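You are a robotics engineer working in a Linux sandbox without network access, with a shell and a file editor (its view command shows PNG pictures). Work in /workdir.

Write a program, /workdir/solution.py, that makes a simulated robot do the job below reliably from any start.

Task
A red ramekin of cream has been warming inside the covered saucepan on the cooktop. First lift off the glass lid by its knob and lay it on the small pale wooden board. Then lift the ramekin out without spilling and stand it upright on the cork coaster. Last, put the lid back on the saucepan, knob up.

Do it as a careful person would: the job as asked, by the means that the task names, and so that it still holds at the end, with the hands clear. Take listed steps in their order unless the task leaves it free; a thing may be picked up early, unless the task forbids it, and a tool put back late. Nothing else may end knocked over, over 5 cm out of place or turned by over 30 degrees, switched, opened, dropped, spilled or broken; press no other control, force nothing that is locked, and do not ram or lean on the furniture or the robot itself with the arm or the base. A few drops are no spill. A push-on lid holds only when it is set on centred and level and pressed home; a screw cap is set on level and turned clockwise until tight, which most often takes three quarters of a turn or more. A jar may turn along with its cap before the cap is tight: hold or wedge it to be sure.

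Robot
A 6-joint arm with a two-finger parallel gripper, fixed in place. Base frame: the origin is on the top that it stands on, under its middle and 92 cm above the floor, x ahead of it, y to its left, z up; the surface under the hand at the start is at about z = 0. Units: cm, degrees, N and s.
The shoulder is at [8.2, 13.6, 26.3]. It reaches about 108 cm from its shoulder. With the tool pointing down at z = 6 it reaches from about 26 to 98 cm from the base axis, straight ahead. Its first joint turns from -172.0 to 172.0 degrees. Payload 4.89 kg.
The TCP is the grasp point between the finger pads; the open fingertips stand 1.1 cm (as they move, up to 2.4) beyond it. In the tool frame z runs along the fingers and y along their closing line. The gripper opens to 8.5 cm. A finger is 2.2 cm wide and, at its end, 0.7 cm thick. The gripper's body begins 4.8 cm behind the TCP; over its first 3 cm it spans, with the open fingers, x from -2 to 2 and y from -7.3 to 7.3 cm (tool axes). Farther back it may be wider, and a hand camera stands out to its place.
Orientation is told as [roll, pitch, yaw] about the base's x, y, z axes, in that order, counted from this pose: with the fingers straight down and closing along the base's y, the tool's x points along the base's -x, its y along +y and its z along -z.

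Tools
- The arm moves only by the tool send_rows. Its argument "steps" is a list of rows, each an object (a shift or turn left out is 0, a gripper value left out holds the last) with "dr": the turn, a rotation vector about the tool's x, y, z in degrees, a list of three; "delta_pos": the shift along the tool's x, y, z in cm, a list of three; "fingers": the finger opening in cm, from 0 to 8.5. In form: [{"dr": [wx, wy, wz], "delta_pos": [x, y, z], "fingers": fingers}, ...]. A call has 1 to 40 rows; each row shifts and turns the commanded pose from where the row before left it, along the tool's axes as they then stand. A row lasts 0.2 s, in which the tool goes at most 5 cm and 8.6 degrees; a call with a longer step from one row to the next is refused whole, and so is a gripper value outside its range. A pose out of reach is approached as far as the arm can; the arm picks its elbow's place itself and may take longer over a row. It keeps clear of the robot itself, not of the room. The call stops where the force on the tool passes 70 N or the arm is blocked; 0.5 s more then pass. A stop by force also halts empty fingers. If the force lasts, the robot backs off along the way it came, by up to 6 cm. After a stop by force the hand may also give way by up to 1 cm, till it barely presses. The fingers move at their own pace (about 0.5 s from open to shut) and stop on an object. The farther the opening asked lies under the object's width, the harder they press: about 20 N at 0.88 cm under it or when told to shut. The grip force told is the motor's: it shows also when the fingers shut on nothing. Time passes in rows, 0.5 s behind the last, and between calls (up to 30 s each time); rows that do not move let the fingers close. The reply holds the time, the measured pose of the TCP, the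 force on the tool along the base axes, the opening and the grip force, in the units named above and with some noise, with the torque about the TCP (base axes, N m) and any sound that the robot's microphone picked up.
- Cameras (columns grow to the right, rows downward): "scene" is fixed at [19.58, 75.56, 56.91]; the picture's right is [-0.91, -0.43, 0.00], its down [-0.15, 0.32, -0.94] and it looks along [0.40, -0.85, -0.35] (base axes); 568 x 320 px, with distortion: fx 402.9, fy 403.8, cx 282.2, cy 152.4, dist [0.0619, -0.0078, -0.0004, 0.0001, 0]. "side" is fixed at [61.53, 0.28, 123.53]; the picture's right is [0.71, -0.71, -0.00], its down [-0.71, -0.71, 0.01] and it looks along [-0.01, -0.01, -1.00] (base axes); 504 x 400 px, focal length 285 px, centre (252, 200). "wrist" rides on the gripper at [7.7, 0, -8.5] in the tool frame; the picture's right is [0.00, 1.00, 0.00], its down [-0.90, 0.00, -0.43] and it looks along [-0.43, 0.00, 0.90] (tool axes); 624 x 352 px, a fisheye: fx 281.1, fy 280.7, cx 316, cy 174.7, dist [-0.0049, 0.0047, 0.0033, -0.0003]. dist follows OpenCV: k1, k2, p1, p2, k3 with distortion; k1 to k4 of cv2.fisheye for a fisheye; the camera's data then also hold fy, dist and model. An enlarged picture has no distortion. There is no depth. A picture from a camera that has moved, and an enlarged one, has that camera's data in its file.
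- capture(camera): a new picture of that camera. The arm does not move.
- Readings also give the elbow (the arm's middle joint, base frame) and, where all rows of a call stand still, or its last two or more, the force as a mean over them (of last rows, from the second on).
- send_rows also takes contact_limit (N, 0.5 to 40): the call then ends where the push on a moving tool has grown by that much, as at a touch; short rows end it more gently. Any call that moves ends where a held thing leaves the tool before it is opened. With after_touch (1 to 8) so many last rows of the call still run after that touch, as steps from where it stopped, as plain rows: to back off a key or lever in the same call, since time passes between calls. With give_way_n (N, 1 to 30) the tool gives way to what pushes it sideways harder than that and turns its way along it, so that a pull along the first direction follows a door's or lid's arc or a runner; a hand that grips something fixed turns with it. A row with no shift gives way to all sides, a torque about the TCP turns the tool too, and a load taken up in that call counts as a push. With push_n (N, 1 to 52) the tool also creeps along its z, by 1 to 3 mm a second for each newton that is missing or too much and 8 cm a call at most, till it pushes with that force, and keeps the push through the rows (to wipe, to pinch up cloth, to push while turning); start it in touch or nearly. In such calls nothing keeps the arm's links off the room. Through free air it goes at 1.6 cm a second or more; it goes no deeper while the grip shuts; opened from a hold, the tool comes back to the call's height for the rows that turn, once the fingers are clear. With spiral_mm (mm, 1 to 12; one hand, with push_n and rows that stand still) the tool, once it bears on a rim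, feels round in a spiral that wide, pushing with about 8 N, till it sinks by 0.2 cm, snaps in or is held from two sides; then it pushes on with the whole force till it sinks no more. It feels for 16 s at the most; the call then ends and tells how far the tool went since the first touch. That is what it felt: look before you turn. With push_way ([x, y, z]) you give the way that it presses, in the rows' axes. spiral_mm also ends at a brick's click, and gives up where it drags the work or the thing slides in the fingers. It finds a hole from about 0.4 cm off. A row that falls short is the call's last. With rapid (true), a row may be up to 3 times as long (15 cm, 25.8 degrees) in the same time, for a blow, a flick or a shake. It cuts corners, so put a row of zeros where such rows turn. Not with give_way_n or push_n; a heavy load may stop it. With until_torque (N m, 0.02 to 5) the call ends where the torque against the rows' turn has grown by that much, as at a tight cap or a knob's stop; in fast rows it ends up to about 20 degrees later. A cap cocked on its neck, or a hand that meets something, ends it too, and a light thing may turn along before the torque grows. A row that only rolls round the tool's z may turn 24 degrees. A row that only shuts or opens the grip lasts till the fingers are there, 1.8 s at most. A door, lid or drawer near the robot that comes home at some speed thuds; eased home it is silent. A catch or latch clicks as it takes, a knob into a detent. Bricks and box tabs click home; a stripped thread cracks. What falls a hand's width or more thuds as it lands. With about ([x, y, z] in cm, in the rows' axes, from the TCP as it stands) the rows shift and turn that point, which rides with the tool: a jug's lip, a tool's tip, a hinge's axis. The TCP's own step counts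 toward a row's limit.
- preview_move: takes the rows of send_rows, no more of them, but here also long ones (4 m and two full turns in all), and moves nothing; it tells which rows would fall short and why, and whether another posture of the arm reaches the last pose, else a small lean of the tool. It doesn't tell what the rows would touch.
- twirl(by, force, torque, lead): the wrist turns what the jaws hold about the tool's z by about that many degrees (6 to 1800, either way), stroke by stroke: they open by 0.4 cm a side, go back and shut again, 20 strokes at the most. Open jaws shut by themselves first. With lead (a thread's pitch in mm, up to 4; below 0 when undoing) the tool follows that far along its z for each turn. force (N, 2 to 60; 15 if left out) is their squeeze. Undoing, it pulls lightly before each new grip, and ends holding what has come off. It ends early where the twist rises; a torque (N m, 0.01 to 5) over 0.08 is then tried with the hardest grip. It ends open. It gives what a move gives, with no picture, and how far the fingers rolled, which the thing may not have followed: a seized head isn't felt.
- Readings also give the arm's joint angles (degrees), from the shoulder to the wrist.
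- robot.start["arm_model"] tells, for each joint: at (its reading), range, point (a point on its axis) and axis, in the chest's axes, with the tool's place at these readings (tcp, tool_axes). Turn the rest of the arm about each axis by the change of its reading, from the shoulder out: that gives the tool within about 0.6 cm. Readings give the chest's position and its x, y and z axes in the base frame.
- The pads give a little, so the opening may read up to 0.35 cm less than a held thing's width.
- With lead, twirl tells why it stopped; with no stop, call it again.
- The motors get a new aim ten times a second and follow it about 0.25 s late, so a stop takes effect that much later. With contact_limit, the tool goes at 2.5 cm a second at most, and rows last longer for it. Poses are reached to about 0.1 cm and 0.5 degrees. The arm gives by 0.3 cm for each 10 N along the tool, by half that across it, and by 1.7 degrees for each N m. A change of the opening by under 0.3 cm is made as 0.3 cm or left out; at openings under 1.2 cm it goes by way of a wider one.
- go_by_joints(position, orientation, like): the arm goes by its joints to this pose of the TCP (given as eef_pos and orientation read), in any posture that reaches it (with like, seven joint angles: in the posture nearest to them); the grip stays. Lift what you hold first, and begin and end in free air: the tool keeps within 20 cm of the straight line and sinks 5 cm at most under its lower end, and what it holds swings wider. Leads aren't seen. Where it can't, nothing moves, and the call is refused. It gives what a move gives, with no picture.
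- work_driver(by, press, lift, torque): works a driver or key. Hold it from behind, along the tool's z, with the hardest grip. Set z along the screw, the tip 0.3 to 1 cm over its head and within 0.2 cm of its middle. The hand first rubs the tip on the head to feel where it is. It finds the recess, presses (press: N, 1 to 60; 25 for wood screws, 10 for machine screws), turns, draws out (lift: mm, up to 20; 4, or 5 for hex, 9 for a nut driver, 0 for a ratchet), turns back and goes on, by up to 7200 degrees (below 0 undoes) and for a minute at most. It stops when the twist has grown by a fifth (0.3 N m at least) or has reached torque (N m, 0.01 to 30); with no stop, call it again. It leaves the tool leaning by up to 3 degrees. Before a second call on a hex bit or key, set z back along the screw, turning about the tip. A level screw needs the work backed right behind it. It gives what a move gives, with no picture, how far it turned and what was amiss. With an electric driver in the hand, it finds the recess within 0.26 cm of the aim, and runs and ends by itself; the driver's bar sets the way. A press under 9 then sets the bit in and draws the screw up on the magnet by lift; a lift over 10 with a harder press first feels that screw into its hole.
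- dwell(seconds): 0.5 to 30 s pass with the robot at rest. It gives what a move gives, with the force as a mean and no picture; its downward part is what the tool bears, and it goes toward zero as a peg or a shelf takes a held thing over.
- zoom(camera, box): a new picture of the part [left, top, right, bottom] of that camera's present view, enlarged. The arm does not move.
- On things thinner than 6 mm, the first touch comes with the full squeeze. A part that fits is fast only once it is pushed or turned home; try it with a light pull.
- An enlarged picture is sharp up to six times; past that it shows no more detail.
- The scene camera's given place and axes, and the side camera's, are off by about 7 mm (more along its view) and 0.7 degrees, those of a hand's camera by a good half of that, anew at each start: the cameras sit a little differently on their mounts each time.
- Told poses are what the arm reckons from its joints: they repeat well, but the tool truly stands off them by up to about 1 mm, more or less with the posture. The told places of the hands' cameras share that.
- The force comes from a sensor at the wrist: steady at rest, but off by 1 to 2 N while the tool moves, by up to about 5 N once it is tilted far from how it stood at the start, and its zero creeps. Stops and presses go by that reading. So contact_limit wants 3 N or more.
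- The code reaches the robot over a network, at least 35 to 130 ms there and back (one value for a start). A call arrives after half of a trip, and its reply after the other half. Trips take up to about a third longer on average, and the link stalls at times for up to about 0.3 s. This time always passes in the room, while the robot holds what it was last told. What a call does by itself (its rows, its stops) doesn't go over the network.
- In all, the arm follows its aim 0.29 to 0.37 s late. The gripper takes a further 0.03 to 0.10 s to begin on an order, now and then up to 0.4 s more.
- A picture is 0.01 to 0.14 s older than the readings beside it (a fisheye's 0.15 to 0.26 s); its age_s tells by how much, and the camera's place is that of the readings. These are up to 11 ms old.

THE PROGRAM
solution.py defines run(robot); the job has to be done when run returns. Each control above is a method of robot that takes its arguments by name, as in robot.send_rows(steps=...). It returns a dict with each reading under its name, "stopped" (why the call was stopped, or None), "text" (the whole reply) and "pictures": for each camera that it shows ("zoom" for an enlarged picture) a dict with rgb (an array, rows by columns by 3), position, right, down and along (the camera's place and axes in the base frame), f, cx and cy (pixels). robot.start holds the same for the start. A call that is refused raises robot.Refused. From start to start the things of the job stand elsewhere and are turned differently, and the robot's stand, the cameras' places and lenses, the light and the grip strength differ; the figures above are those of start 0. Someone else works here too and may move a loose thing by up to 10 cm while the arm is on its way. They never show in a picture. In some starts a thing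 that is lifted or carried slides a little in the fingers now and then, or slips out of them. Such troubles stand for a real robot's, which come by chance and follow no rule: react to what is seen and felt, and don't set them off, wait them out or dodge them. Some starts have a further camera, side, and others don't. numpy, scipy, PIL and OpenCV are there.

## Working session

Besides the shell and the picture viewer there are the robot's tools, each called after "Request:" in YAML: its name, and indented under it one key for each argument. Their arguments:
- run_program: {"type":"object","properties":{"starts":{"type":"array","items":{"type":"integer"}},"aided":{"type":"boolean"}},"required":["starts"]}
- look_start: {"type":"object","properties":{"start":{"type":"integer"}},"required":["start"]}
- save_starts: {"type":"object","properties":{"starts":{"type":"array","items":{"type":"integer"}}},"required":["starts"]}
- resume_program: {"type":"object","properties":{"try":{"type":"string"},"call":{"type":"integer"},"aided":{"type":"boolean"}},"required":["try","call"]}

Start 0 reads:
time_s: 0.0
eef_pos: [44.41, 7.44, 38.62]
orientation: [0.0, 0.0, 0.1]
ft_force: [0.0, 0.0, 0.0]
wrist_torque: [0.0, 0.0, 0.0]
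gripper_width: 8.51
grasp_force: 0.1
joint angles: [-9.1, -16.7, 0.0, 112.8, 96.1, 90.0, -9.2]
elbow: [-5.98, 2.6, 67.01]
chest position: [-0.0, -0.01, 26.31]
chest axes: [[1.0, 0.0004, 0.0], [-0.0004, 1.0, 0.0], [0.0, 0.0, 1.0]]
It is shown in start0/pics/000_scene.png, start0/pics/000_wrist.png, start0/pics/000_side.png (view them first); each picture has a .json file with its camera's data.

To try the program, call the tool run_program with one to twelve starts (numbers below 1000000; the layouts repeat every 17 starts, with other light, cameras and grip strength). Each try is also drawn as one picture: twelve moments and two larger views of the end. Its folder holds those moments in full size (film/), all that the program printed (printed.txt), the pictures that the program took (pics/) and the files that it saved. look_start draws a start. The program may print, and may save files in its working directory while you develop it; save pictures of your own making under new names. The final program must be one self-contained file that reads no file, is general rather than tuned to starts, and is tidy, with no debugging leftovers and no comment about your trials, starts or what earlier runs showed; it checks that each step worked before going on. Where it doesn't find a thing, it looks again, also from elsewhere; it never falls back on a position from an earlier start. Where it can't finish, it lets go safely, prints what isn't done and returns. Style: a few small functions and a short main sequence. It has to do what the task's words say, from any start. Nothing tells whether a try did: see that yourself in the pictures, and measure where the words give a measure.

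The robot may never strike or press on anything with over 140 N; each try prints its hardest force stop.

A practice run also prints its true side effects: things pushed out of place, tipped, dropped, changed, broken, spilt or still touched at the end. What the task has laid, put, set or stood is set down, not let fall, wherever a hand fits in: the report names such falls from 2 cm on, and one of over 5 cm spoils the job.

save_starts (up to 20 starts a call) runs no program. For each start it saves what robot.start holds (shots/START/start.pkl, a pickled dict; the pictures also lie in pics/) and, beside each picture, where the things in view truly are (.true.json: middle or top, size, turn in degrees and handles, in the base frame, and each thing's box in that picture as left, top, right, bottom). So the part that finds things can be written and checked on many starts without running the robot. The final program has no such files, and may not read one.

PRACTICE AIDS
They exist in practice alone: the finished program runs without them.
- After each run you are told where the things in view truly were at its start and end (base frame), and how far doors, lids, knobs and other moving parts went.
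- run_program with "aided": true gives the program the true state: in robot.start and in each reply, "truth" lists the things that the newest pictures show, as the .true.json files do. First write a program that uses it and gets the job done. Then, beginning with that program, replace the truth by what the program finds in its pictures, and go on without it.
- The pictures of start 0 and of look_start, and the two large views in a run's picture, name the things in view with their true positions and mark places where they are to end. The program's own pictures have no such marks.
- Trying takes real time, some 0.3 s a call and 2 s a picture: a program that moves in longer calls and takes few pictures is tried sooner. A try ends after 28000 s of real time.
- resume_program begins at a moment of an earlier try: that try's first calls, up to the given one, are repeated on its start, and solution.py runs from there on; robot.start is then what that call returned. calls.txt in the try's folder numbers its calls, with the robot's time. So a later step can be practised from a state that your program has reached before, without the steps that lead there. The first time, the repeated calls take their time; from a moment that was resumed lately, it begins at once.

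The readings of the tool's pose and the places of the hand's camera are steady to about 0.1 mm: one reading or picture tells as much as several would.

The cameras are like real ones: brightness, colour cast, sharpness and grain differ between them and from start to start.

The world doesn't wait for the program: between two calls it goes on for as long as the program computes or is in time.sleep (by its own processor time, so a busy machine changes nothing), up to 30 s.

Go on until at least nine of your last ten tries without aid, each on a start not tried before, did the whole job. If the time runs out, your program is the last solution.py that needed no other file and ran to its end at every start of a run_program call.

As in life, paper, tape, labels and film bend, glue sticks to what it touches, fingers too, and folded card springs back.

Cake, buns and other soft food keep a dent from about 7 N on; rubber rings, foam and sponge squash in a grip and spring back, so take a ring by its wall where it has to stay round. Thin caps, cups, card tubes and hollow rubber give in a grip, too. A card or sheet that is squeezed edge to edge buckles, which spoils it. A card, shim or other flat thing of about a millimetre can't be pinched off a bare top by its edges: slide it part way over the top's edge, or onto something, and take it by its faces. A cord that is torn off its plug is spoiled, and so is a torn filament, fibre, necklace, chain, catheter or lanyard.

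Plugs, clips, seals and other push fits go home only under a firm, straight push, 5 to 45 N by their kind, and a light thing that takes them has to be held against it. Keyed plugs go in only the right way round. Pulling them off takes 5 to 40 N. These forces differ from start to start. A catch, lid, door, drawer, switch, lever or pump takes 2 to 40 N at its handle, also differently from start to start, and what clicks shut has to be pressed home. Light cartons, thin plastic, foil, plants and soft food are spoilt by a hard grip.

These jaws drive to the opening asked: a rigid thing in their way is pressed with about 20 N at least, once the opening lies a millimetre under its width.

```bash
cd /workdir; ls -laR . | head -50; cat start0/pics/*.json; nproc; python3 -V; python3 -c "import cv2, scipy, numpy; print(cv2.__version__, scipy.__version__, numpy.__version__)"; pip list 2>/dev/null
```

```text
.:
total 16
drwxr-xr-x  4 agent agent 4096 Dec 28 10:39 .
drwxr-xr-x 22 root  root  4096 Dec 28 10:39 ..
drwxr-xr-x  2 agent agent 4096 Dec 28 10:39 pics
drwxr-xr-x  3 agent agent 4096 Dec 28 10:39 start0

./pics:
total 8
drwxr-xr-x 2 agent agent 4096 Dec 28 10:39 .
drwxr-xr-x 4 agent agent 4096 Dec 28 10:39 ..

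./start0:
total 12
drwxr-xr-x 3 agent agent 4096 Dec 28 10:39 .
drwxr-xr-x 4 agent agent 4096 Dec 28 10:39 ..
drwxr-xr-x 2 agent agent 4096 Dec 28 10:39 pics

./start0/pics:
total 952
drwxr-xr-x 2 agent agent   4096 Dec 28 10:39 .
drwxr-xr-x 3 agent agent   4096 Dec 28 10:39 ..
-rw-r--r-- 1 agent agent    274 Jan  1  1970 000_scene.json
-rw-r--r-- 1 agent agent 258744 Jan  1  1970 000_scene.png
-rw-r--r-- 1 agent agent    199 Jan  1  1970 000_side.json
-rw-r--r-- 1 agent agent 336236 Jan  1  1970 000_side.png
-rw-r--r-- 1 agent agent    266 Jan  1  1970 000_wrist.json
-rw-r--r-- 1 agent agent 350054 Jan  1  1970 000_wrist.png
{"position": [19.58, 75.56, 56.91], "right": [-0.905, -0.4254, 0.0], "down": [-0.1492, 0.3174, -0.9365], "along": [0.3984, -0.8475, -0.3507], "f": 402.9, "cx": 282.2, "cy": 152.4, "fy": 403.8, "dist": [0.0619, -0.0078, -0.0004, 0.0001, 0], "model": "radial", "age_s": 0.035}{"position": [61.53, 0.28, 123.53], "right": [0.7074, -0.7068, -0.0018], "down": [-0.7067, -0.7073, 0.0144], "along": [-0.0114, -0.0089, -0.9999], "f": 284.7, "cx": 252.0, "cy": 200.0, "age_s": 0.02}{"position": [36.75, 7.37, 47.0], "right": [0.0002, 1.0, 0.0007], "down": [0.9028, -0.0005, 0.4301], "along": [0.4301, 0.0006, -0.9028], "f": 281.1, "cx": 316.0, "cy": 174.7, "fy": 280.7, "dist": [-0.0049, 0.0047, 0.0033, -0.0003], "model": "fisheye", "age_s": 0.16}2
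Python 3.13.15
4.12.0 1.16.1 2.3.5
```

View /workdir/start0/pics/000_scene.png

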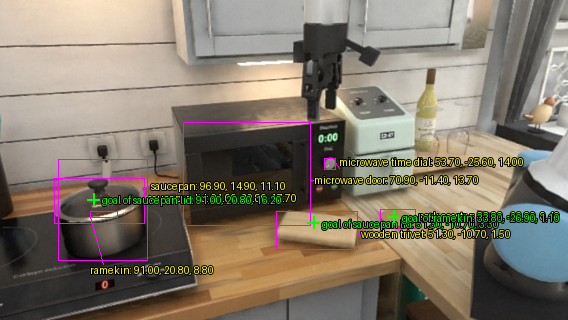

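View /workdir/start0/pics/000_wrist.png

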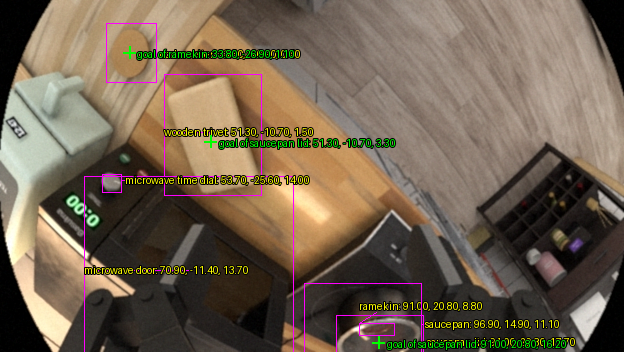

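View /workdir/start0/pics/000_side.png

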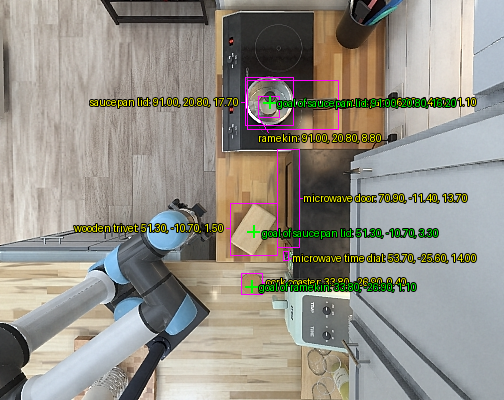

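Request:
save_starts:
  starts: [0,1,2,3,4,5,6,7,8,9,10,11,12,13,14,15,16]

```text
shots/0: start.pkl, pics/000_scene.true.json, pics/000_wrist.true.json, pics/000_side.true.json
shots/1: start.pkl, pics/000_scene.true.json, pics/000_wrist.true.json, pics/000_side.true.json
shots/2: start.pkl, pics/000_scene.true.json, pics/000_wrist.true.json, pics/000_side.true.json
shots/3: start.pkl, pics/000_scene.true.json, pics/000_wrist.true.json, pics/000_side.true.json
shots/4: start.pkl, pics/000_scene.true.json, pics/000_wrist.true.json, pics/000_side.true.json
shots/5: start.pkl, pics/000_scene.true.json, pics/000_wrist.true.json, pics/000_side.true.json
shots/6: start.pkl, pics/000_scene.true.json, pics/000_wrist.true.json, pics/000_side.true.json
shots/7: start.pkl, pics/000_scene.true.json, pics/000_wrist.true.json, pics/000_side.true.json
shots/8: start.pkl, pics/000_scene.true.json, pics/000_wrist.true.json, pics/000_side.true.json
shots/9: start.pkl, pics/000_scene.true.json, pics/000_wrist.true.json, pics/000_side.true.json
shots/10: start.pkl, pics/000_scene.true.json, pics/000_wrist.true.json, pics/000_side.true.json
shots/11: start.pkl, pics/000_scene.true.json, pics/000_wrist.true.json, pics/000_side.true.json
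shots/12: start.pkl, pics/000_scene.true.json, pics/000_wrist.true.json, pics/000_side.true.json
shots/13: start.pkl, pics/000_scene.true.json, pics/000_wrist.true.json, pics/000_side.true.json
shots/14: start.pkl, pics/000_scene.true.json, pics/000_wrist.true.json, pics/000_side.true.json
shots/15: start.pkl, pics/000_scene.true.json, pics/000_wrist.true.json, pics/000_side.true.json
shots/16: start.pkl, pics/000_scene.true.json, pics/000_wrist.true.json, pics/000_side.true.json
```

```bash
cd /workdir; ls shots/0/pics; cat shots/0/pics/*.true.json; python3 -c "
import pickle
s=pickle.load(open('shots/0/start.pkl','rb'))
for k,v in s.items():
    if k=='pictures':
        for c,p in v.items(): print(c,{a:(b if a!='rgb' else b.shape) for a,b in p.items()})
    else: print(k,repr(v))
"
```

```text
000_scene.json
000_scene.png
000_scene.true.json
000_side.json
000_side.png
000_side.true.json
000_wrist.json
000_wrist.png
000_wrist.true.json
{"time_s": 0.0, "things": [{"name": "saucepan lid", "centre": [91.0, 20.8, 17.7], "size": [18.0, 18.0, 5.8], "yaw": -45.0, "tilt": 0, "foot_top_z": [14.8, 20.7], "handles": [[91.0, 20.8, 20.1]], "box": [54, 178, 144, 223]}, {"name": "wooden trivet", "centre": [51.3, -10.7, 1.5], "size": [20.0, 12.0, 3.0], "yaw": -168.0, "tilt": 0, "foot_top_z": [0.0, 3.0], "box": [276, 211, 357, 249]}, {"name": "ramekin", "centre": [91.0, 20.8, 8.8], "size": [8.2, 8.0, 4.2], "yaw": -45.0, "tilt": 0, "foot_top_z": [6.7, 10.9], "box": [90, 211, 117, 217]}, {"name": "cork coaster", "centre": [33.8, -26.9, 0.4], "size": [9.2, 9.2, 0.8], "yaw": 179.0, "tilt": 0, "foot_top_z": [0.0, 0.8], "box": [380, 209, 415, 228]}, {"name": "saucepan", "centre": [96.9, 14.9, 11.1], "size": [34.4, 17.8, 9.7], "yaw": -45.0, "tilt": 0, "foot_top_z": [6.2, 15.9], "handles": [[104.6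, 7.2, 14.7]], "box": [58, 159, 147, 260]}, {"name": "microwave door", "centre": [70.9, -11.4, 13.7], "handles": [[57.9, -18.6, 13.5]], "moves": "turns", "axis": [0.0, 0.0, -1.0], "pivot": [82.5, 1.2, 0.0], "now": 0.0, "shut_open": [0.0, 95.0], "box": [183, 122, 310, 225]}, {"name": "microwave time dial", "centre": [53.7, -25.6, 14.0], "handles": [[53.5, -25.3, 14.0]], "moves": "turns", "axis": [0.71, -0.71, 0.0], "pivot": [54.6, -26.4, 14.0], "now": 0.0, "shut_open": [0.0, 240.0], "box": [324, 158, 335, 169]}]}{"time_s": 0.0, "things": [{"name": "saucepan lid", "centre": [91.0, 20.8, 17.7], "size": [18.0, 18.0, 5.8], "yaw": -45.0, "tilt": 0, "foot_top_z": [14.8, 20.7], "handles": [[91.0, 20.8, 20.1]], "box": [245, 77, 293, 125]}, {"name": "wooden trivet", "centre": [51.3, -10.7, 1.5], "size": [20.0, 12.0, 3.0], "yaw": -168.0, "tilt": 0, "foot_top_z": [0.0, 3.0], "box": [230, 203, 277, 255]}, {"name": "ramekin", "centre": [91.0, 20.8, 8.8], "size": [8.2, 8.0, 4.2], "yaw": -45.0, "tilt": 0, "foot_top_z": [6.7, 10.9], "box": [258, 96, 279, 117]}, {"name": "cork coaster", "centre": [33.8, -26.9, 0.4], "size": [9.2, 9.2, 0.8], "yaw": 179.0, "tilt": 0, "foot_top_z": [0.0, 0.8], "box": [241, 273, 262, 294]}, {"name": "saucepan", "centre": [96.9, 14.9, 11.1], "size": [34.4, 17.8, 9.7], "yaw": -45.0, "tilt": 0, "foot_top_z": [6.2, 15.9], "handles": [[104.6, 7.2, 14.7]], "box": [247, 80, 338, 129]}, {"name": "microwave door", "centre": [70.9, -11.4, 13.7], "handles": [[57.9, -18.6, 13.5]], "moves": "turns", "axis": [0.0, 0.0, -1.0], "pivot": [82.5, 1.2, 0.0], "now": 0.0, "shut_open": [0.0, 95.0], "box": [277, 149, 299, 247]}, {"name": "microwave time dial", "centre": [53.7, -25.6, 14.0], "handles": [[53.5, -25.3, 14.0]], "moves": "turns", "axis": [0.71, -0.71, 0.0], "pivot": [54.6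, -26.4, 14.0], "now": 0.0, "shut_open": [0.0, 240.0], "box": [283, 251, 288, 260]}]}{"time_s": 0.0, "things": [{"name": "saucepan lid", "centre": [91.0, 20.8, 17.7], "size": [18.0, 18.0, 5.8], "yaw": -45.0, "tilt": 0, "foot_top_z": [14.8, 20.7], "handles": [[91.0, 20.8, 20.1]], "box": [336, 315, 423, 367]}, {"name": "wooden trivet", "centre": [51.3, -10.7, 1.5], "size": [20.0, 12.0, 3.0], "yaw": -168.0, "tilt": 0, "foot_top_z": [0.0, 3.0], "box": [164, 74, 261, 195]}, {"name": "ramekin", "centre": [91.0, 20.8, 8.8], "size": [8.2, 8.0, 4.2], "yaw": -45.0, "tilt": 0, "foot_top_z": [6.7, 10.9], "box": [359, 323, 394, 335]}, {"name": "cork coaster", "centre": [33.8, -26.9, 0.4], "size": [9.2, 9.2, 0.8], "yaw": 179.0, "tilt": 0, "foot_top_z": [0.0, 0.8], "box": [106, 23, 156, 82]}, {"name": "saucepan", "centre": [96.9, 14.9, 11.1], "size": [34.4, 17.8, 9.7], "yaw": -45.0, "tilt": 0, "foot_top_z": [6.2, 15.9], "handles": [[104.6, 7.2, 14.7]], "box": [304, 283, 421, 368]}, {"name": "microwave door", "centre": [70.9, -11.4, 13.7], "handles": [[57.9, -18.6, 13.5]], "moves": "turns", "axis": [0.0, 0.0, -1.0], "pivot": [82.5, 1.2, 0.0], "now": 0.0, "shut_open": [0.0, 95.0], "box": [84, 176, 293, 364]}, {"name": "microwave time dial", "centre": [53.7, -25.6, 14.0], "handles": [[53.5, -25.3, 14.0]], "moves": "turns", "axis": [0.71, -0.71, 0.0], "pivot": [54.6, -26.4, 14.0], "now": 0.0, "shut_open": [0.0, 240.0], "box": [102, 174, 121, 192]}]}stopped None
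text 'time_s: 0.0\neef_pos: [44.41, 7.44, 38.62]\norientation: [0.0, 0.0, 0.1]\nft_force: [0.0, 0.0, 0.0]\nwrist_torque: [0.0, 0.0, 0.0]\ngripper_width: 8.51\ngrasp_force: 0.1\njoint angles: [-9.1, -16.7, 0.0, 112.8, 96.1, 90.0, -9.2]\nelbow: [-5.98, 2.6, 67.01]\nchest position: [-0.0, -0.01, 26.31]\nchest axes: [[1.0, 0.0004, 0.0], [-0.0004, 1.0, 0.0], [0.0, 0.0, 1.0]]'
time_s 0.0
eef_pos [44.41, 7.44, 38.62]
orientation [0.0, 0.0, 0.1]
ft_force [0.0, 0.0, 0.0]
wrist_torque [0.0, 0.0, 0.0]
gripper_width 8.51
grasp_force 0.1
joint angles [-9.1, -16.7, 0.0, 112.8, 96.1, 90.0, -9.2]
elbow [-5.98, 2.6, 67.01]
chest position [-0.0, -0.01, 26.31]
chest axes [[1.0, 0.0004, 0.0], [-0.0004, 1.0, 0.0], [0.0, 0.0, 1.0]]
scene {'position': array([19.58, 75.56, 56.91]), 'right': array([-0.905 , -0.4254,  0.    ]), 'down': array([-0.1492,  0.3174, -0.9365]), 'along': array([ 0.3984, -0.8475, -0.3507]), 'f': 402.9, 'cx': 282.2, 'cy': 152.4, 'fy': 403.8, 'dist': array([ 0.0619, -0.0078, -0.0004,  0.0001,  0.    ]), 'model': 'radial', 'age_s': 0.035, 'rgb': (320, 568, 3)}
wrist {'position': array([36.75,  7.37, 47.  ]), 'right': array([2.e-04, 1.e+00, 7.e-04]), 'down': array([ 9.028e-01, -5.000e-04,  4.301e-01]), 'along': array([ 4.301e-01,  6.000e-04, -9.028e-01]), 'f': 281.1, 'cx': 316.0, 'cy': 174.7, 'fy': 280.7, 'dist': array([-0.0049,  0.0047,  0.0033, -0.0003]), 'model': 'fisheye', 'age_s': 0.16, 'rgb': (352, 624, 3)}
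side {'position': array([ 61.53,   0.28, 123.53]), 'right': array([ 0.7074, -0.7068, -0.0018]), 'down': array([-0.7067, -0.7073,  0.0144]), 'along': array([-0.0114, -0.0089, -0.9999]), 'f': 284.7, 'cx': 252.0, 'cy': 200.0, 'age_s': 0.02, 'rgb': (400, 504, 3)}
arm_model {'at': [-9.09, -16.72, 0.0, 112.82, 96.08, 90.01, -9.15], 'range': [[-170.0, 170.0], [-95.0, 112.0], [0.0, 0.0], [2.0, 164.0], [-66.0, 273.0], [-170.0, 170.0], [-175.0, 175.0]], 'point': [[6.0, 0.0, 0.0], [8.18, 13.63, 0.0], [8.18, 13.63, 0.0], [-5.96, 2.62, 40.71], [32.52, -3.54, 36.54], [34.53, 9.0, 36.54], [44.4, 7.42, 26.54]], 'axis': [[0.0, 0.0, 1.0], [0.158, 0.9874, 0.0], [0.0, 0.0, 0.0], [0.158, 0.9874, 0.0], [-0.158, -0.9874, 0.0], [-0.9874, 0.158, 0.0003], [-0.0003, -0.0001, -1.0]], 'slides': [False, False, False, False, False, False, False], 'tcp': [44.4, 7.42, 12.33], 'tool_axes': [[-1.0, -0.001, 0.0003], [-0.001, 1.0, 0.0], [-0.0003, -0.0001, -1.0]]}
```

```bash
cd /workdir; cat > tr.py <<'E'
import json,glob,pickle,sys
import numpy as np
def truth(s):
    d={}
    for f in glob.glob(f'shots/{s}/pics/*.true.json'):
        for t in json.load(open(f))['things']: d.setdefault(t['name'],t)
    return d
def start(s): return pickle.load(open(f'shots/{s}/start.pkl','rb'))
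if __name__=='__main__':
  for s in (map(int,sys.argv[1:]) if len(sys.argv)>1 else range(17)):
    st=start(s); print('==',s,st['eef_pos'],st['orientation'],st['joint angles'],{c:(p['position'].tolist(),p['rgb'].shape,p['f']) for c,p in st['pictures'].items()})
    for n,t in truth(s).items():
        if 'dial' in n: continue
        print('   ',n,t['centre'],t.get('size'),t.get('yaw'),t.get('foot_top_z'),t.get('handles'))
E
python3 tr.py
python3 - <<'E'
import cv2,numpy as np
from tr import *
for c in ['scene','wrist','side']:
    ims=[]
    for s in range(17):
        p=start(s)['pictures']
        if c in p:
            im=cv2.resize(p[c]['rgb'][:,:,::-1],(568,320) if c!='side' else (504,400)).copy()
            cv2.putText(im,str(s),(5,25),0,0.9,(0,0,255),2); ims.append(im)
    while len(ims)%9: ims.append(ims[0]*0)
    for k in range(0,len(ims),9):
        cv2.imwrite(f'm_{c}{k//9}.png',np.vstack([np.hstack(ims[k+i*3:k+i*3+3]) for i in range(3)]))
E
```

```text
== 0 [44.41, 7.44, 38.62] [0.0, 0.0, 0.1] [-9.1, -16.7, 0.0, 112.8, 96.1, 90.0, -9.2] {'scene': ([19.58, 75.56, 56.91], (320, 568, 3), 402.9), 'wrist': ([36.75, 7.37, 47.0], (352, 624, 3), 281.1), 'side': ([61.53, 0.28, 123.53], (400, 504, 3), 284.7)}
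    saucepan lid [91.0, 20.8, 17.7] [18.0, 18.0, 5.8] -45.0 [14.8, 20.7] [[91.0, 20.8, 20.1]]
    wooden trivet [51.3, -10.7, 1.5] [20.0, 12.0, 3.0] -168.0 [0.0, 3.0] None
    ramekin [91.0, 20.8, 8.8] [8.2, 8.0, 4.2] -45.0 [6.7, 10.9] None
    cork coaster [33.8, -26.9, 0.4] [9.2, 9.2, 0.8] 179.0 [0.0, 0.8] None
    saucepan [96.9, 14.9, 11.1] [34.4, 17.8, 9.7] -45.0 [6.2, 15.9] [[104.6, 7.2, 14.7]]
    microwave door [70.9, -11.4, 13.7] None None None [[57.9, -18.6, 13.5]]
== 1 [59.55, -9.18, 34.7] [0.0, 0.0, 0.0] [-24.0, 6.3, 0.0, 97.9, 104.3, 90.0, -24.0] {'scene': ([14.55, 71.69, 47.89], (320, 568, 3), 439.3), 'wrist': ([51.9, -9.28, 43.07], (352, 624, 3), 281.1), 'side': ([41.46, 19.15, 109.3], (400, 504, 3), 491.3)}
    saucepan lid [91.0, 20.8, 17.7] [18.0, 18.0, 5.8] -45.0 [14.8, 20.7] [[91.0, 20.8, 20.1]]
    wooden trivet [64.4, -4.0, 1.5] [20.0, 12.0, 3.0] -137.0 [0.0, 3.0] None
    ramekin [91.0, 20.8, 8.8] [8.2, 8.0, 4.2] -45.0 [6.7, 10.9] None
    cork coaster [46.3, -3.4, 0.4] [9.2, 9.2, 0.8] 144.0 [0.0, 0.8] None
    saucepan [96.9, 14.9, 11.1] [34.4, 17.8, 9.7] -45.0 [6.2, 15.9] [[104.6, 7.2, 14.7]]
    microwave door [70.9, -11.4, 13.7] None None None [[57.9, -18.6, 13.5]]
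    microwave stop button [56.1, -24.5, 6.0] None None None [[56.0, -24.4, 6.0]]
    microwave [78.4, -26.1, 13.0] [45.0, 33.2, 26.0] -135.0 [0.0, 26.0] None
    microwave start button [52.7, -27.9, 6.0] None None None [[52.6, -27.8, 6.0]]
    side plate [91.1, -32.3, 43.6] [19.0, 19.0, 2.0] -69.0 [42.6, 44.6] None
== 2 [42.48, -18.96, 34.97] [-0.1, 0.1, 0.0] [-46.5, -12.7, 0.0, 115.4, 102.7, 90.1, -46.5] {'scene': ([0.8, 66.64, 43.87], (320, 568, 3), 439.3), 'wrist': ([34.79, -19.03, 43.37], (352, 624, 3), 281.1), 'side': ([81.05, -3.85, 120.44], (400, 504, 3), 449.4)}
    saucepan lid [91.0, 20.8, 17.7] [18.0, 18.0, 5.8] -45.0 [14.8, 20.7] [[91.0, 20.8, 20.1]]
    wooden trivet [61.2, 0.0, 1.5] [20.0, 12.0, 3.0] 142.0 [0.0, 3.0] None
    ramekin [91.0, 20.8, 8.8] [8.2, 8.0, 4.2] -45.0 [6.7, 10.9] None
    cork coaster [36.2, -21.2, 0.4] [9.2, 9.2, 0.8] 71.0 [0.0, 0.8] None
    saucepan [96.9, 14.9, 11.1] [34.4, 17.8, 9.7] -45.0 [6.2, 15.9] [[104.6, 7.2, 14.7]]
    microwave start button [52.7, -27.9, 6.0] None None None [[52.6, -27.8, 6.0]]
    microwave stop button [56.1, -24.5, 6.0] None None None [[56.0, -24.4, 6.0]]
    microwave door [70.9, -11.4, 13.7] None None None [[57.9, -18.6, 13.5]]
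    air fryer [49.5, -49.5, 14.9] [21.0, 25.0, 29.8] -135.0 [0.0, 29.8] None
    air fryer basket [44.8, -44.7, 6.7] None None None [[37.2, -37.2, 8.0]]
    microwave [78.4, -26.1, 13.0] [45.0, 33.2, 26.0] -135.0 [0.0, 26.0] None
    cereal bowl [75.1, -44.1, 45.8] [14.4, 14.0, 6.3] -124.0 [42.6, 48.9] None
== 3 [42.8, -20.28, 36.31] [-0.1, -0.1, -0.1] [-47.5, -11.9, 0.0, 112.8, 101.1, 90.0, -47.4] {'scene': ([2.23, 70.74, 41.93], (320, 568, 3), 439.3), 'wrist': ([35.09, -20.34, 44.68], (352, 624, 3), 281.1), 'side': ([52.74, 7.02, 119.35], (400, 504, 3), 387.1)}
    saucepan lid [87.5, 24.3, 17.7] [18.0, 18.0, 5.8] -45.0 [14.8, 20.7] [[87.5, 24.3, 20.1]]
    wooden trivet [59.8, 5.5, 1.5] [20.0, 12.0, 3.0] 118.0 [0.0, 3.0] None
    ramekin [87.4, 24.3, 8.8] [8.2, 8.0, 4.2] -45.0 [6.7, 10.9] None
    cork coaster [36.2, -16.7, 0.4] [9.2, 9.2, 0.8] 170.0 [0.0, 0.8] None
    saucepan [93.3, 18.4, 11.1] [34.4, 17.8, 9.7] -45.0 [6.2, 15.9] [[101.1, 10.7, 14.7]]
    microwave start button [49.2, -24.4, 6.0] None None None [[49.0, -24.3, 6.0]]
    microwave stop button [52.6, -21.0, 6.0] None None None [[52.4, -20.9, 6.0]]
    air fryer [46.0, -46.0, 14.9] [21.0, 25.0, 29.8] -135.0 [0.0, 29.8] None
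    microwave door [67.3, -7.9, 13.7] None None None [[54.4, -15.1, 13.5]]
    air fryer basket [41.2, -41.2, 6.7] None None None [[33.7, -33.7, 8.0]]
    cereal bowl [71.5, -40.6, 45.8] [14.4, 14.0, 6.3] -124.0 [42.6, 48.9] None
    microwave [74.9, -22.6, 13.0] [45.0, 33.2, 26.0] -135.0 [0.0, 26.0] None
    drinking glass [48.1, -58.2, 47.9] [7.4, 7.2, 10.5] -128.0 [42.6, 53.1] None
== 4 [58.26, 9.06, 38.13] [0.0, 0.0, 0.4] [-4.8, 3.5, 0.0, 95.8, 99.4, 90.0, -5.2] {'scene': ([-21.47, 86.1, 64.94], (320, 568, 3), 439.3), 'wrist': ([50.66, 9.03, 46.53], (352, 624, 3), 281.1), 'side': ([82.22, -10.07, 116.37], (400, 504, 3), 418.6)}
    saucepan lid [91.0, 20.8, 17.7] [18.0, 18.0, 5.8] -45.0 [14.8, 20.7] [[91.0, 20.8, 20.1]]
    wooden trivet [65.3, 2.9, 1.5] [20.0, 12.0, 3.0] -110.0 [0.0, 3.0] None
    ramekin [91.0, 20.8, 8.8] [8.2, 8.0, 4.2] -45.0 [6.7, 10.9] None
    cork coaster [40.9, -7.6, 0.4] [9.2, 9.2, 0.8] 127.0 [0.0, 0.8] None
    saucepan [96.9, 14.9, 11.1] [34.4, 17.8, 9.7] -45.0 [6.2, 15.9] [[104.6, 7.2, 14.7]]
    microwave door [70.9, -11.4, 13.7] None None None [[57.9, -18.6, 13.5]]
== 5 [59.09, 10.55, 36.8] [0.0, 0.0, 0.0] [-3.1, 5.4, 0.0, 95.8, 101.2, 90.0, -3.1] {'scene': ([6.29, 72.55, 36.35], (320, 568, 3), 439.3), 'wrist': ([51.34, 10.53, 45.18], (352, 624, 3), 281.1), 'side': ([72.34, -6.74, 115.84], (400, 504, 3), 401.8)}
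    saucepan lid [87.4, 24.3, 17.7] [18.0, 18.0, 5.8] -45.0 [14.8, 20.7] [[87.4, 24.3, 20.1]]
    wooden trivet [65.1, 2.1, 1.5] [20.0, 12.0, 3.0] 46.0 [0.0, 3.0] None
    ramekin [87.4, 24.3, 8.8] [8.2, 8.0, 4.2] -45.0 [6.7, 10.9] None
    cork coaster [41.7, -7.1, 0.4] [9.2, 9.2, 0.8] -8.0 [0.0, 0.8] None
    saucepan [93.3, 18.4, 11.1] [34.4, 17.8, 9.7] -45.0 [6.2, 15.9] [[101.1, 10.7, 14.7]]
    microwave door [67.3, -7.9, 13.7] None None None [[54.4, -15.0, 13.5]]
    microwave stop button [52.6, -21.0, 6.0] None None None [[52.4, -20.9, 6.0]]
== 6 [46.12, -41.88, 39.07] [0.0, 0.0, 0.1] [-59.6, 10.2, 0.0, 86.9, 97.0, 90.0, -59.6] {'scene': ([8.04, 72.6, 44.45], (320, 568, 3), 439.3), 'wrist': ([38.47, -41.93, 47.5], (352, 624, 3), 281.1), 'side': ([81.42, 2.09, 123.82], (400, 504, 3), 329.9)}
    saucepan lid [98.1, 13.7, 17.7] [18.0, 18.0, 5.8] -45.0 [14.8, 20.7] [[98.1, 13.7, 20.1]]
    wooden trivet [72.4, -3.5, 1.5] [20.0, 12.0, 3.0] -122.0 [0.0, 3.0] None
    ramekin [98.0, 13.7, 8.8] [8.2, 8.0, 4.2] -45.0 [6.7, 10.9] None
    cork coaster [33.4, -21.1, 0.4] [9.2, 9.2, 0.8] 123.0 [0.0, 0.8] None
    saucepan [103.9, 7.8, 11.1] [34.4, 17.8, 9.7] -45.0 [6.2, 15.9] [[111.7, 0.1, 14.7]]
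    air fryer [56.6, -56.5, 14.9] [21.0, 25.0, 29.8] -135.0 [0.0, 29.8] None
    air fryer basket [51.9, -51.8, 6.7] None None None [[44.3, -44.2, 8.0]]
    microwave start button [59.8, -35.0, 6.0] None None None [[59.7, -34.9, 6.0]]
    cereal bowl [82.2, -51.2, 45.8] [14.4, 14.0, 6.3] -124.0 [42.6, 48.9] None
    microwave stop button [63.2, -31.6, 6.0] None None None [[63.0, -31.5, 6.0]]
    wine glass [45.6, -70.3, 13.1] [7.6, 7.4, 19.0] -45.0 [3.6, 22.6] None
    microwave [85.5, -33.1, 13.0] [45.0, 33.2, 26.0] -135.0 [0.0, 26.0] None
== 7 [62.6, 6.22, 37.8] [0.0, -0.1, 0.0] [-7.4, 9.0, 0.0, 90.2, 99.3, 90.0, -7.4] {'scene': ([-6.55, 57.03, 48.78], (320, 568, 3), 439.3), 'wrist': ([54.94, 6.27, 46.18], (352, 624, 3), 281.1), 'side': ([45.72, 31.3, 111.36], (400, 504, 3), 395.4)}
    saucepan lid [91.0, 20.8, 17.7] [18.0, 18.0, 5.8] -45.0 [14.8, 20.7] [[91.0, 20.8, 20.1]]
    wooden trivet [59.1, 8.8, 1.5] [20.0, 12.0, 3.0] -137.0 [0.0, 3.0] None
    ramekin [91.0, 20.8, 8.8] [8.2, 8.0, 4.2] -45.0 [6.7, 10.9] None
    cork coaster [41.2, -14.0, 0.4] [9.2, 9.2, 0.8] 115.0 [0.0, 0.8] None
    saucepan [96.9, 14.9, 11.1] [34.4, 17.8, 9.7] -45.0 [6.2, 15.9] [[104.6, 7.2, 14.7]]
    microwave door [70.9, -11.4, 13.7] None None None [[57.9, -18.6, 13.5]]
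    microwave stop button [56.1, -24.5, 6.0] None None None [[56.0, -24.4, 6.0]]
== 8 [52.16, 21.75, 35.44] [0.0, 0.0, 0.0] [10.0, 1.5, 0.0, 102.0, 103.5, 90.0, 10.0] {'scene': ([99.86, 82.6, 52.52], (320, 568, 3), 439.3), 'wrist': ([44.44, 21.82, 43.85], (352, 624, 3), 281.1), 'side': ([48.58, -18.46, 119.81], (400, 504, 3), 361.1)}
    saucepan lid [91.0, 20.7, 17.7] [18.0, 18.0, 5.8] -45.0 [14.8, 20.7] [[91.0, 20.7, 20.1]]
    wooden trivet [64.6, 1.6, 1.5] [20.0, 12.0, 3.0] 98.0 [0.0, 3.0] None
    ramekin [91.0, 20.7, 8.8] [8.2, 8.0, 4.2] -45.0 [6.7, 10.9] None
    cork coaster [34.8, -14.3, 0.4] [9.2, 9.2, 0.8] -13.0 [0.0, 0.8] None
    saucepan [96.9, 14.8, 11.1] [34.4, 17.8, 9.7] -45.0 [6.2, 15.9] [[104.6, 7.1, 14.7]]
    microwave door [70.9, -11.4, 13.7] None None None [[57.9, -18.6, 13.5]]
== 9 [51.56, 31.14, 41.03] [0.1, -0.1, 0.1] [20.3, 6.0, 0.0, 88.9, 95.0, 90.0, 20.2] {'scene': ([-3.44, 66.97, 54.01], (320, 568, 3), 439.3), 'wrist': ([43.94, 31.05, 49.39], (352, 624, 3), 281.1), 'side': ([86.09, -1.49, 119.52], (400, 504, 3), 376.5)}
    saucepan lid [91.0, 20.7, 17.7] [18.0, 18.0, 5.8] -45.0 [14.8, 20.7] [[91.0, 20.7, 20.1]]
    wooden trivet [55.3, -2.4, 1.5] [20.0, 12.0, 3.0] 96.0 [0.0, 3.0] None
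    ramekin [91.0, 20.7, 8.8] [8.2, 8.0, 4.2] -45.0 [6.7, 10.9] None
    cork coaster [43.0, -21.2, 0.4] [9.2, 9.2, 0.8] 22.0 [0.0, 0.8] None
    saucepan [96.9, 14.8, 11.1] [34.4, 17.8, 9.7] -45.0 [6.2, 15.9] [[104.6, 7.1, 14.7]]
== 10 [42.68, -29.12, 39.54] [0.0, 0.0, 0.0] [-55.1, -5.4, 0.0, 102.5, 97.1, 90.0, -55.1] {'scene': ([16.81, 69.44, 40.86], (320, 568, 3), 439.3), 'wrist': ([34.97, -29.2, 47.95], (352, 624, 3), 281.1), 'side': ([89.97, -14.01, 116.35], (400, 504, 3), 371.0)}
    saucepan lid [98.1, 13.7, 17.7] [18.0, 18.0, 5.8] -45.0 [14.8, 20.7] [[98.1, 13.7, 20.1]]
    wooden trivet [65.0, -4.2, 1.5] [20.0, 12.0, 3.0] 149.0 [0.0, 3.0] None
    ramekin [98.1, 13.7, 8.8] [8.2, 8.0, 4.2] -45.0 [6.7, 10.9] None
    cork coaster [47.2, -12.7, 0.4] [9.2, 9.2, 0.8] -168.0 [0.0, 0.8] None
    saucepan [103.9, 7.8, 11.1] [34.4, 17.8, 9.7] -45.0 [6.2, 15.9] [[111.7, 0.1, 14.7]]
    microwave start button [59.8, -35.0, 6.0] None None None [[59.6, -34.9, 6.0]]
    microwave stop button [63.2, -31.6, 6.0] None None None [[63.0, -31.5, 6.0]]
    air fryer [56.6, -56.6, 14.9] [21.0, 25.0, 29.8] -135.0 [0.0, 29.8] None
    air fryer basket [51.8, -51.8, 6.7] None None None [[44.3, -44.3, 8.0]]
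    drinking glass [58.7, -68.8, 47.9] [7.4, 7.2, 10.5] -128.0 [42.6, 53.1] None
== 11 [60.55, 2.44, 39.07] [0.0, -0.1, 0.0] [-11.7, 5.5, 0.0, 92.3, 97.9, 90.0, -11.7] {'scene': ([0.48, 104.68, 41.6], (320, 568, 3), 439.3), 'wrist': ([52.8, 2.35, 47.41], (352, 624, 3), 281.1), 'side': ([66.56, 50.76, 139.12], (400, 504, 3), 549.5)}
    saucepan lid [91.0, 20.8, 17.7] [18.0, 18.0, 5.8] -45.0 [14.8, 20.7] [[91.0, 20.8, 20.1]]
    wooden trivet [57.6, 2.9, 1.5] [20.0, 12.0, 3.0] -43.0 [0.0, 3.0] None
    ramekin [91.0, 20.8, 8.8] [8.2, 8.0, 4.2] -45.0 [6.7, 10.9] None
    cork coaster [53.4, -13.3, 0.4] [9.2, 9.2, 0.8] -130.0 [0.0, 0.8] None
    saucepan [96.9, 14.9, 11.1] [34.4, 17.8, 9.7] -45.0 [6.2, 15.9] [[104.6, 7.2, 14.7]]
    microwave door [70.9, -11.4, 13.7] None None None [[57.9, -18.6, 13.5]]
    microwave stop button [56.1, -24.5, 6.0] None None None [[56.0, -24.4, 6.0]]
== 12 [54.2, -23.48, 33.59] [-0.1, 0.0, 0.1] [-40.5, 5.7, 0.0, 100.3, 106.1, 90.1, -40.6] {'scene': ([15.4, 74.68, 40.22], (320, 568, 3), 439.3), 'wrist': ([46.53, -23.42, 41.98], (352, 624, 3), 281.1), 'side': ([76.14, 9.23, 115.11], (400, 504, 3), 384.7)}
    saucepan lid [91.0, 20.8, 17.7] [18.0, 18.0, 5.8] -45.0 [14.8, 20.7] [[91.0, 20.8, 20.1]]
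    wooden trivet [62.2, 2.4, 1.5] [20.0, 12.0, 3.0] 102.0 [0.0, 3.0] None
    ramekin [91.0, 20.8, 8.8] [8.2, 8.0, 4.2] -45.0 [6.7, 10.9] None
    cork coaster [45.2, -5.6, 0.4] [9.2, 9.2, 0.8] 27.0 [0.0, 0.8] None
    saucepan [96.9, 14.9, 11.1] [34.4, 17.8, 9.7] -45.0 [6.2, 15.9] [[104.6, 7.2, 14.7]]
    microwave stop button [56.1, -24.5, 6.0] None None None [[56.0, -24.4, 6.0]]
    microwave start button [52.7, -27.9, 6.0] None None None [[52.6, -27.8, 6.0]]
    microwave door [70.9, -11.4, 13.7] None None None [[57.9, -18.6, 13.5]]
    microwave [78.4, -26.1, 13.0] [45.0, 33.2, 26.0] -135.0 [0.0, 26.0] None
    cereal bowl [75.1, -44.1, 45.8] [14.4, 14.0, 6.3] -124.0 [42.6, 48.9] None
    air fryer [49.5, -49.5, 14.9] [21.0, 25.0, 29.8] -135.0 [0.0, 29.8] None
    air fryer basket [44.8, -44.7, 6.7] None None None [[37.2, -37.2, 8.0]]
    side plate [91.1, -32.3, 43.6] [19.0, 19.0, 2.0] -69.0 [42.6, 44.6] None
== 13 [45.01, 22.66, 35.05] [0.0, -0.1, 0.0] [12.9, -6.8, 0.0, 110.5, 103.7, 90.0, 12.9] {'scene': ([8.48, 72.97, 53.17], (320, 568, 3), 439.3), 'wrist': ([37.3, 22.73, 43.42], (352, 624, 3), 281.1), 'side': ([65.85, 20.41, 117.53], (400, 504, 3), 428.7)}
    saucepan lid [91.0, 20.7, 17.7] [18.0, 18.0, 5.8] -45.0 [14.8, 20.7] [[91.0, 20.7, 20.1]]
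    wooden trivet [58.5, 2.1, 1.5] [20.0, 12.0, 3.0] 28.0 [0.0, 3.0] None
    ramekin [91.0, 20.7, 8.8] [8.2, 8.0, 4.2] -45.0 [6.7, 10.9] None
    cork coaster [50.1, -19.7, 0.4] [9.2, 9.2, 0.8] 12.0 [0.0, 0.8] None
    saucepan [96.9, 14.8, 11.1] [34.4, 17.8, 9.7] -45.0 [6.2, 15.9] [[104.6, 7.1, 14.7]]
== 14 [44.83, -9.85, 34.11] [0.0, 0.0, 0.1] [-33.8, -14.1, 0.0, 117.7, 103.6, 90.0, -33.9] {'scene': ([5.19, 57.08, 53.42], (320, 568, 3), 439.3), 'wrist': ([37.14, -9.79, 42.51], (352, 624, 3), 281.1), 'side': ([66.51, -11.06, 115.38], (400, 504, 3), 444.9)}
    saucepan lid [91.0, 20.8, 17.7] [18.0, 18.0, 5.8] -45.0 [14.8, 20.7] [[91.0, 20.8, 20.1]]
    wooden trivet [60.5, 0.7, 1.5] [20.0, 12.0, 3.0] 125.0 [0.0, 3.0] None
    ramekin [91.0, 20.8, 8.8] [8.2, 8.0, 4.2] -45.0 [6.7, 10.9] None
    cork coaster [52.1, -17.7, 0.4] [9.2, 9.2, 0.8] -60.0 [0.0, 0.8] None
    saucepan [96.9, 14.9, 11.1] [34.4, 17.8, 9.7] -45.0 [6.2, 15.9] [[104.6, 7.2, 14.7]]
    microwave door [70.9, -11.4, 13.7] None None None [[57.9, -18.6, 13.5]]
    microwave stop button [56.1, -24.5, 6.0] None None None [[56.0, -24.4, 6.0]]
    microwave start button [52.7, -27.9, 6.0] None None None [[52.6, -27.8, 6.0]]
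    microwave [78.4, -26.1, 13.0] [45.0, 33.2, 26.0] -135.0 [0.0, 26.0] None
    air fryer basket [44.8, -44.7, 6.7] None None None [[37.2, -37.2, 8.0]]
    air fryer [49.5, -49.5, 14.9] [21.0, 25.0, 29.8] -135.0 [0.0, 29.8] None
== 15 [52.13, 30.11, 39.75] [0.0, 0.0, 0.0] [19.1, 6.1, 0.0, 90.7, 96.8, 90.0, 19.1] {'scene': ([-4.89, 68.18, 59.52], (320, 568, 3), 439.3), 'wrist': ([44.36, 30.13, 48.12], (352, 624, 3), 281.1), 'side': ([79.0, -6.67, 122.49], (400, 504, 3), 369.2)}
    saucepan lid [91.0, 27.8, 17.7] [18.0, 18.0, 5.8] -45.0 [14.8, 20.7] [[91.0, 27.8, 20.1]]
    wooden trivet [57.3, 13.9, 1.5] [20.0, 12.0, 3.0] -15.0 [0.0, 3.0] None
    ramekin [91.0, 27.8, 8.8] [8.2, 8.0, 4.2] -45.0 [6.7, 10.9] None
    cork coaster [41.8, -22.0, 0.4] [9.2, 9.2, 0.8] -134.0 [0.0, 0.8] None
    saucepan [96.9, 21.9, 11.1] [34.4, 17.8, 9.7] -45.0 [6.2, 15.9] [[104.6, 14.2, 14.7]]
== 16 [45.74, 7.69, 43.08] [0.0, -0.1, 0.0] [-8.4, -15.1, 0.0, 105.2, 90.2, 90.0, -8.4] {'scene': ([15.79, 74.15, 46.57], (320, 568, 3), 439.3), 'wrist': ([38.05, 7.79, 51.44], (352, 624, 3), 281.1), 'side': ([73.72, -15.87, 115.01], (400, 504, 3), 417.9)}
    saucepan lid [91.0, 20.8, 17.7] [18.0, 18.0, 5.8] -45.0 [14.8, 20.7] [[91.0, 20.8, 20.1]]
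    wooden trivet [59.0, 8.9, 1.5] [20.0, 12.0, 3.0] -133.0 [0.0, 3.0] None
    ramekin [91.0, 20.8, 8.8] [8.2, 8.0, 4.2] -45.0 [6.7, 10.9] None
    cork coaster [51.9, -14.0, 0.4] [9.2, 9.2, 0.8] 40.0 [0.0, 0.8] None
    saucepan [96.9, 14.9, 11.1] [34.4, 17.8, 9.7] -45.0 [6.2, 15.9] [[104.6, 7.2, 14.7]]
    microwave door [70.9, -11.4, 13.7] None None None [[57.9, -18.6, 13.5]]
```

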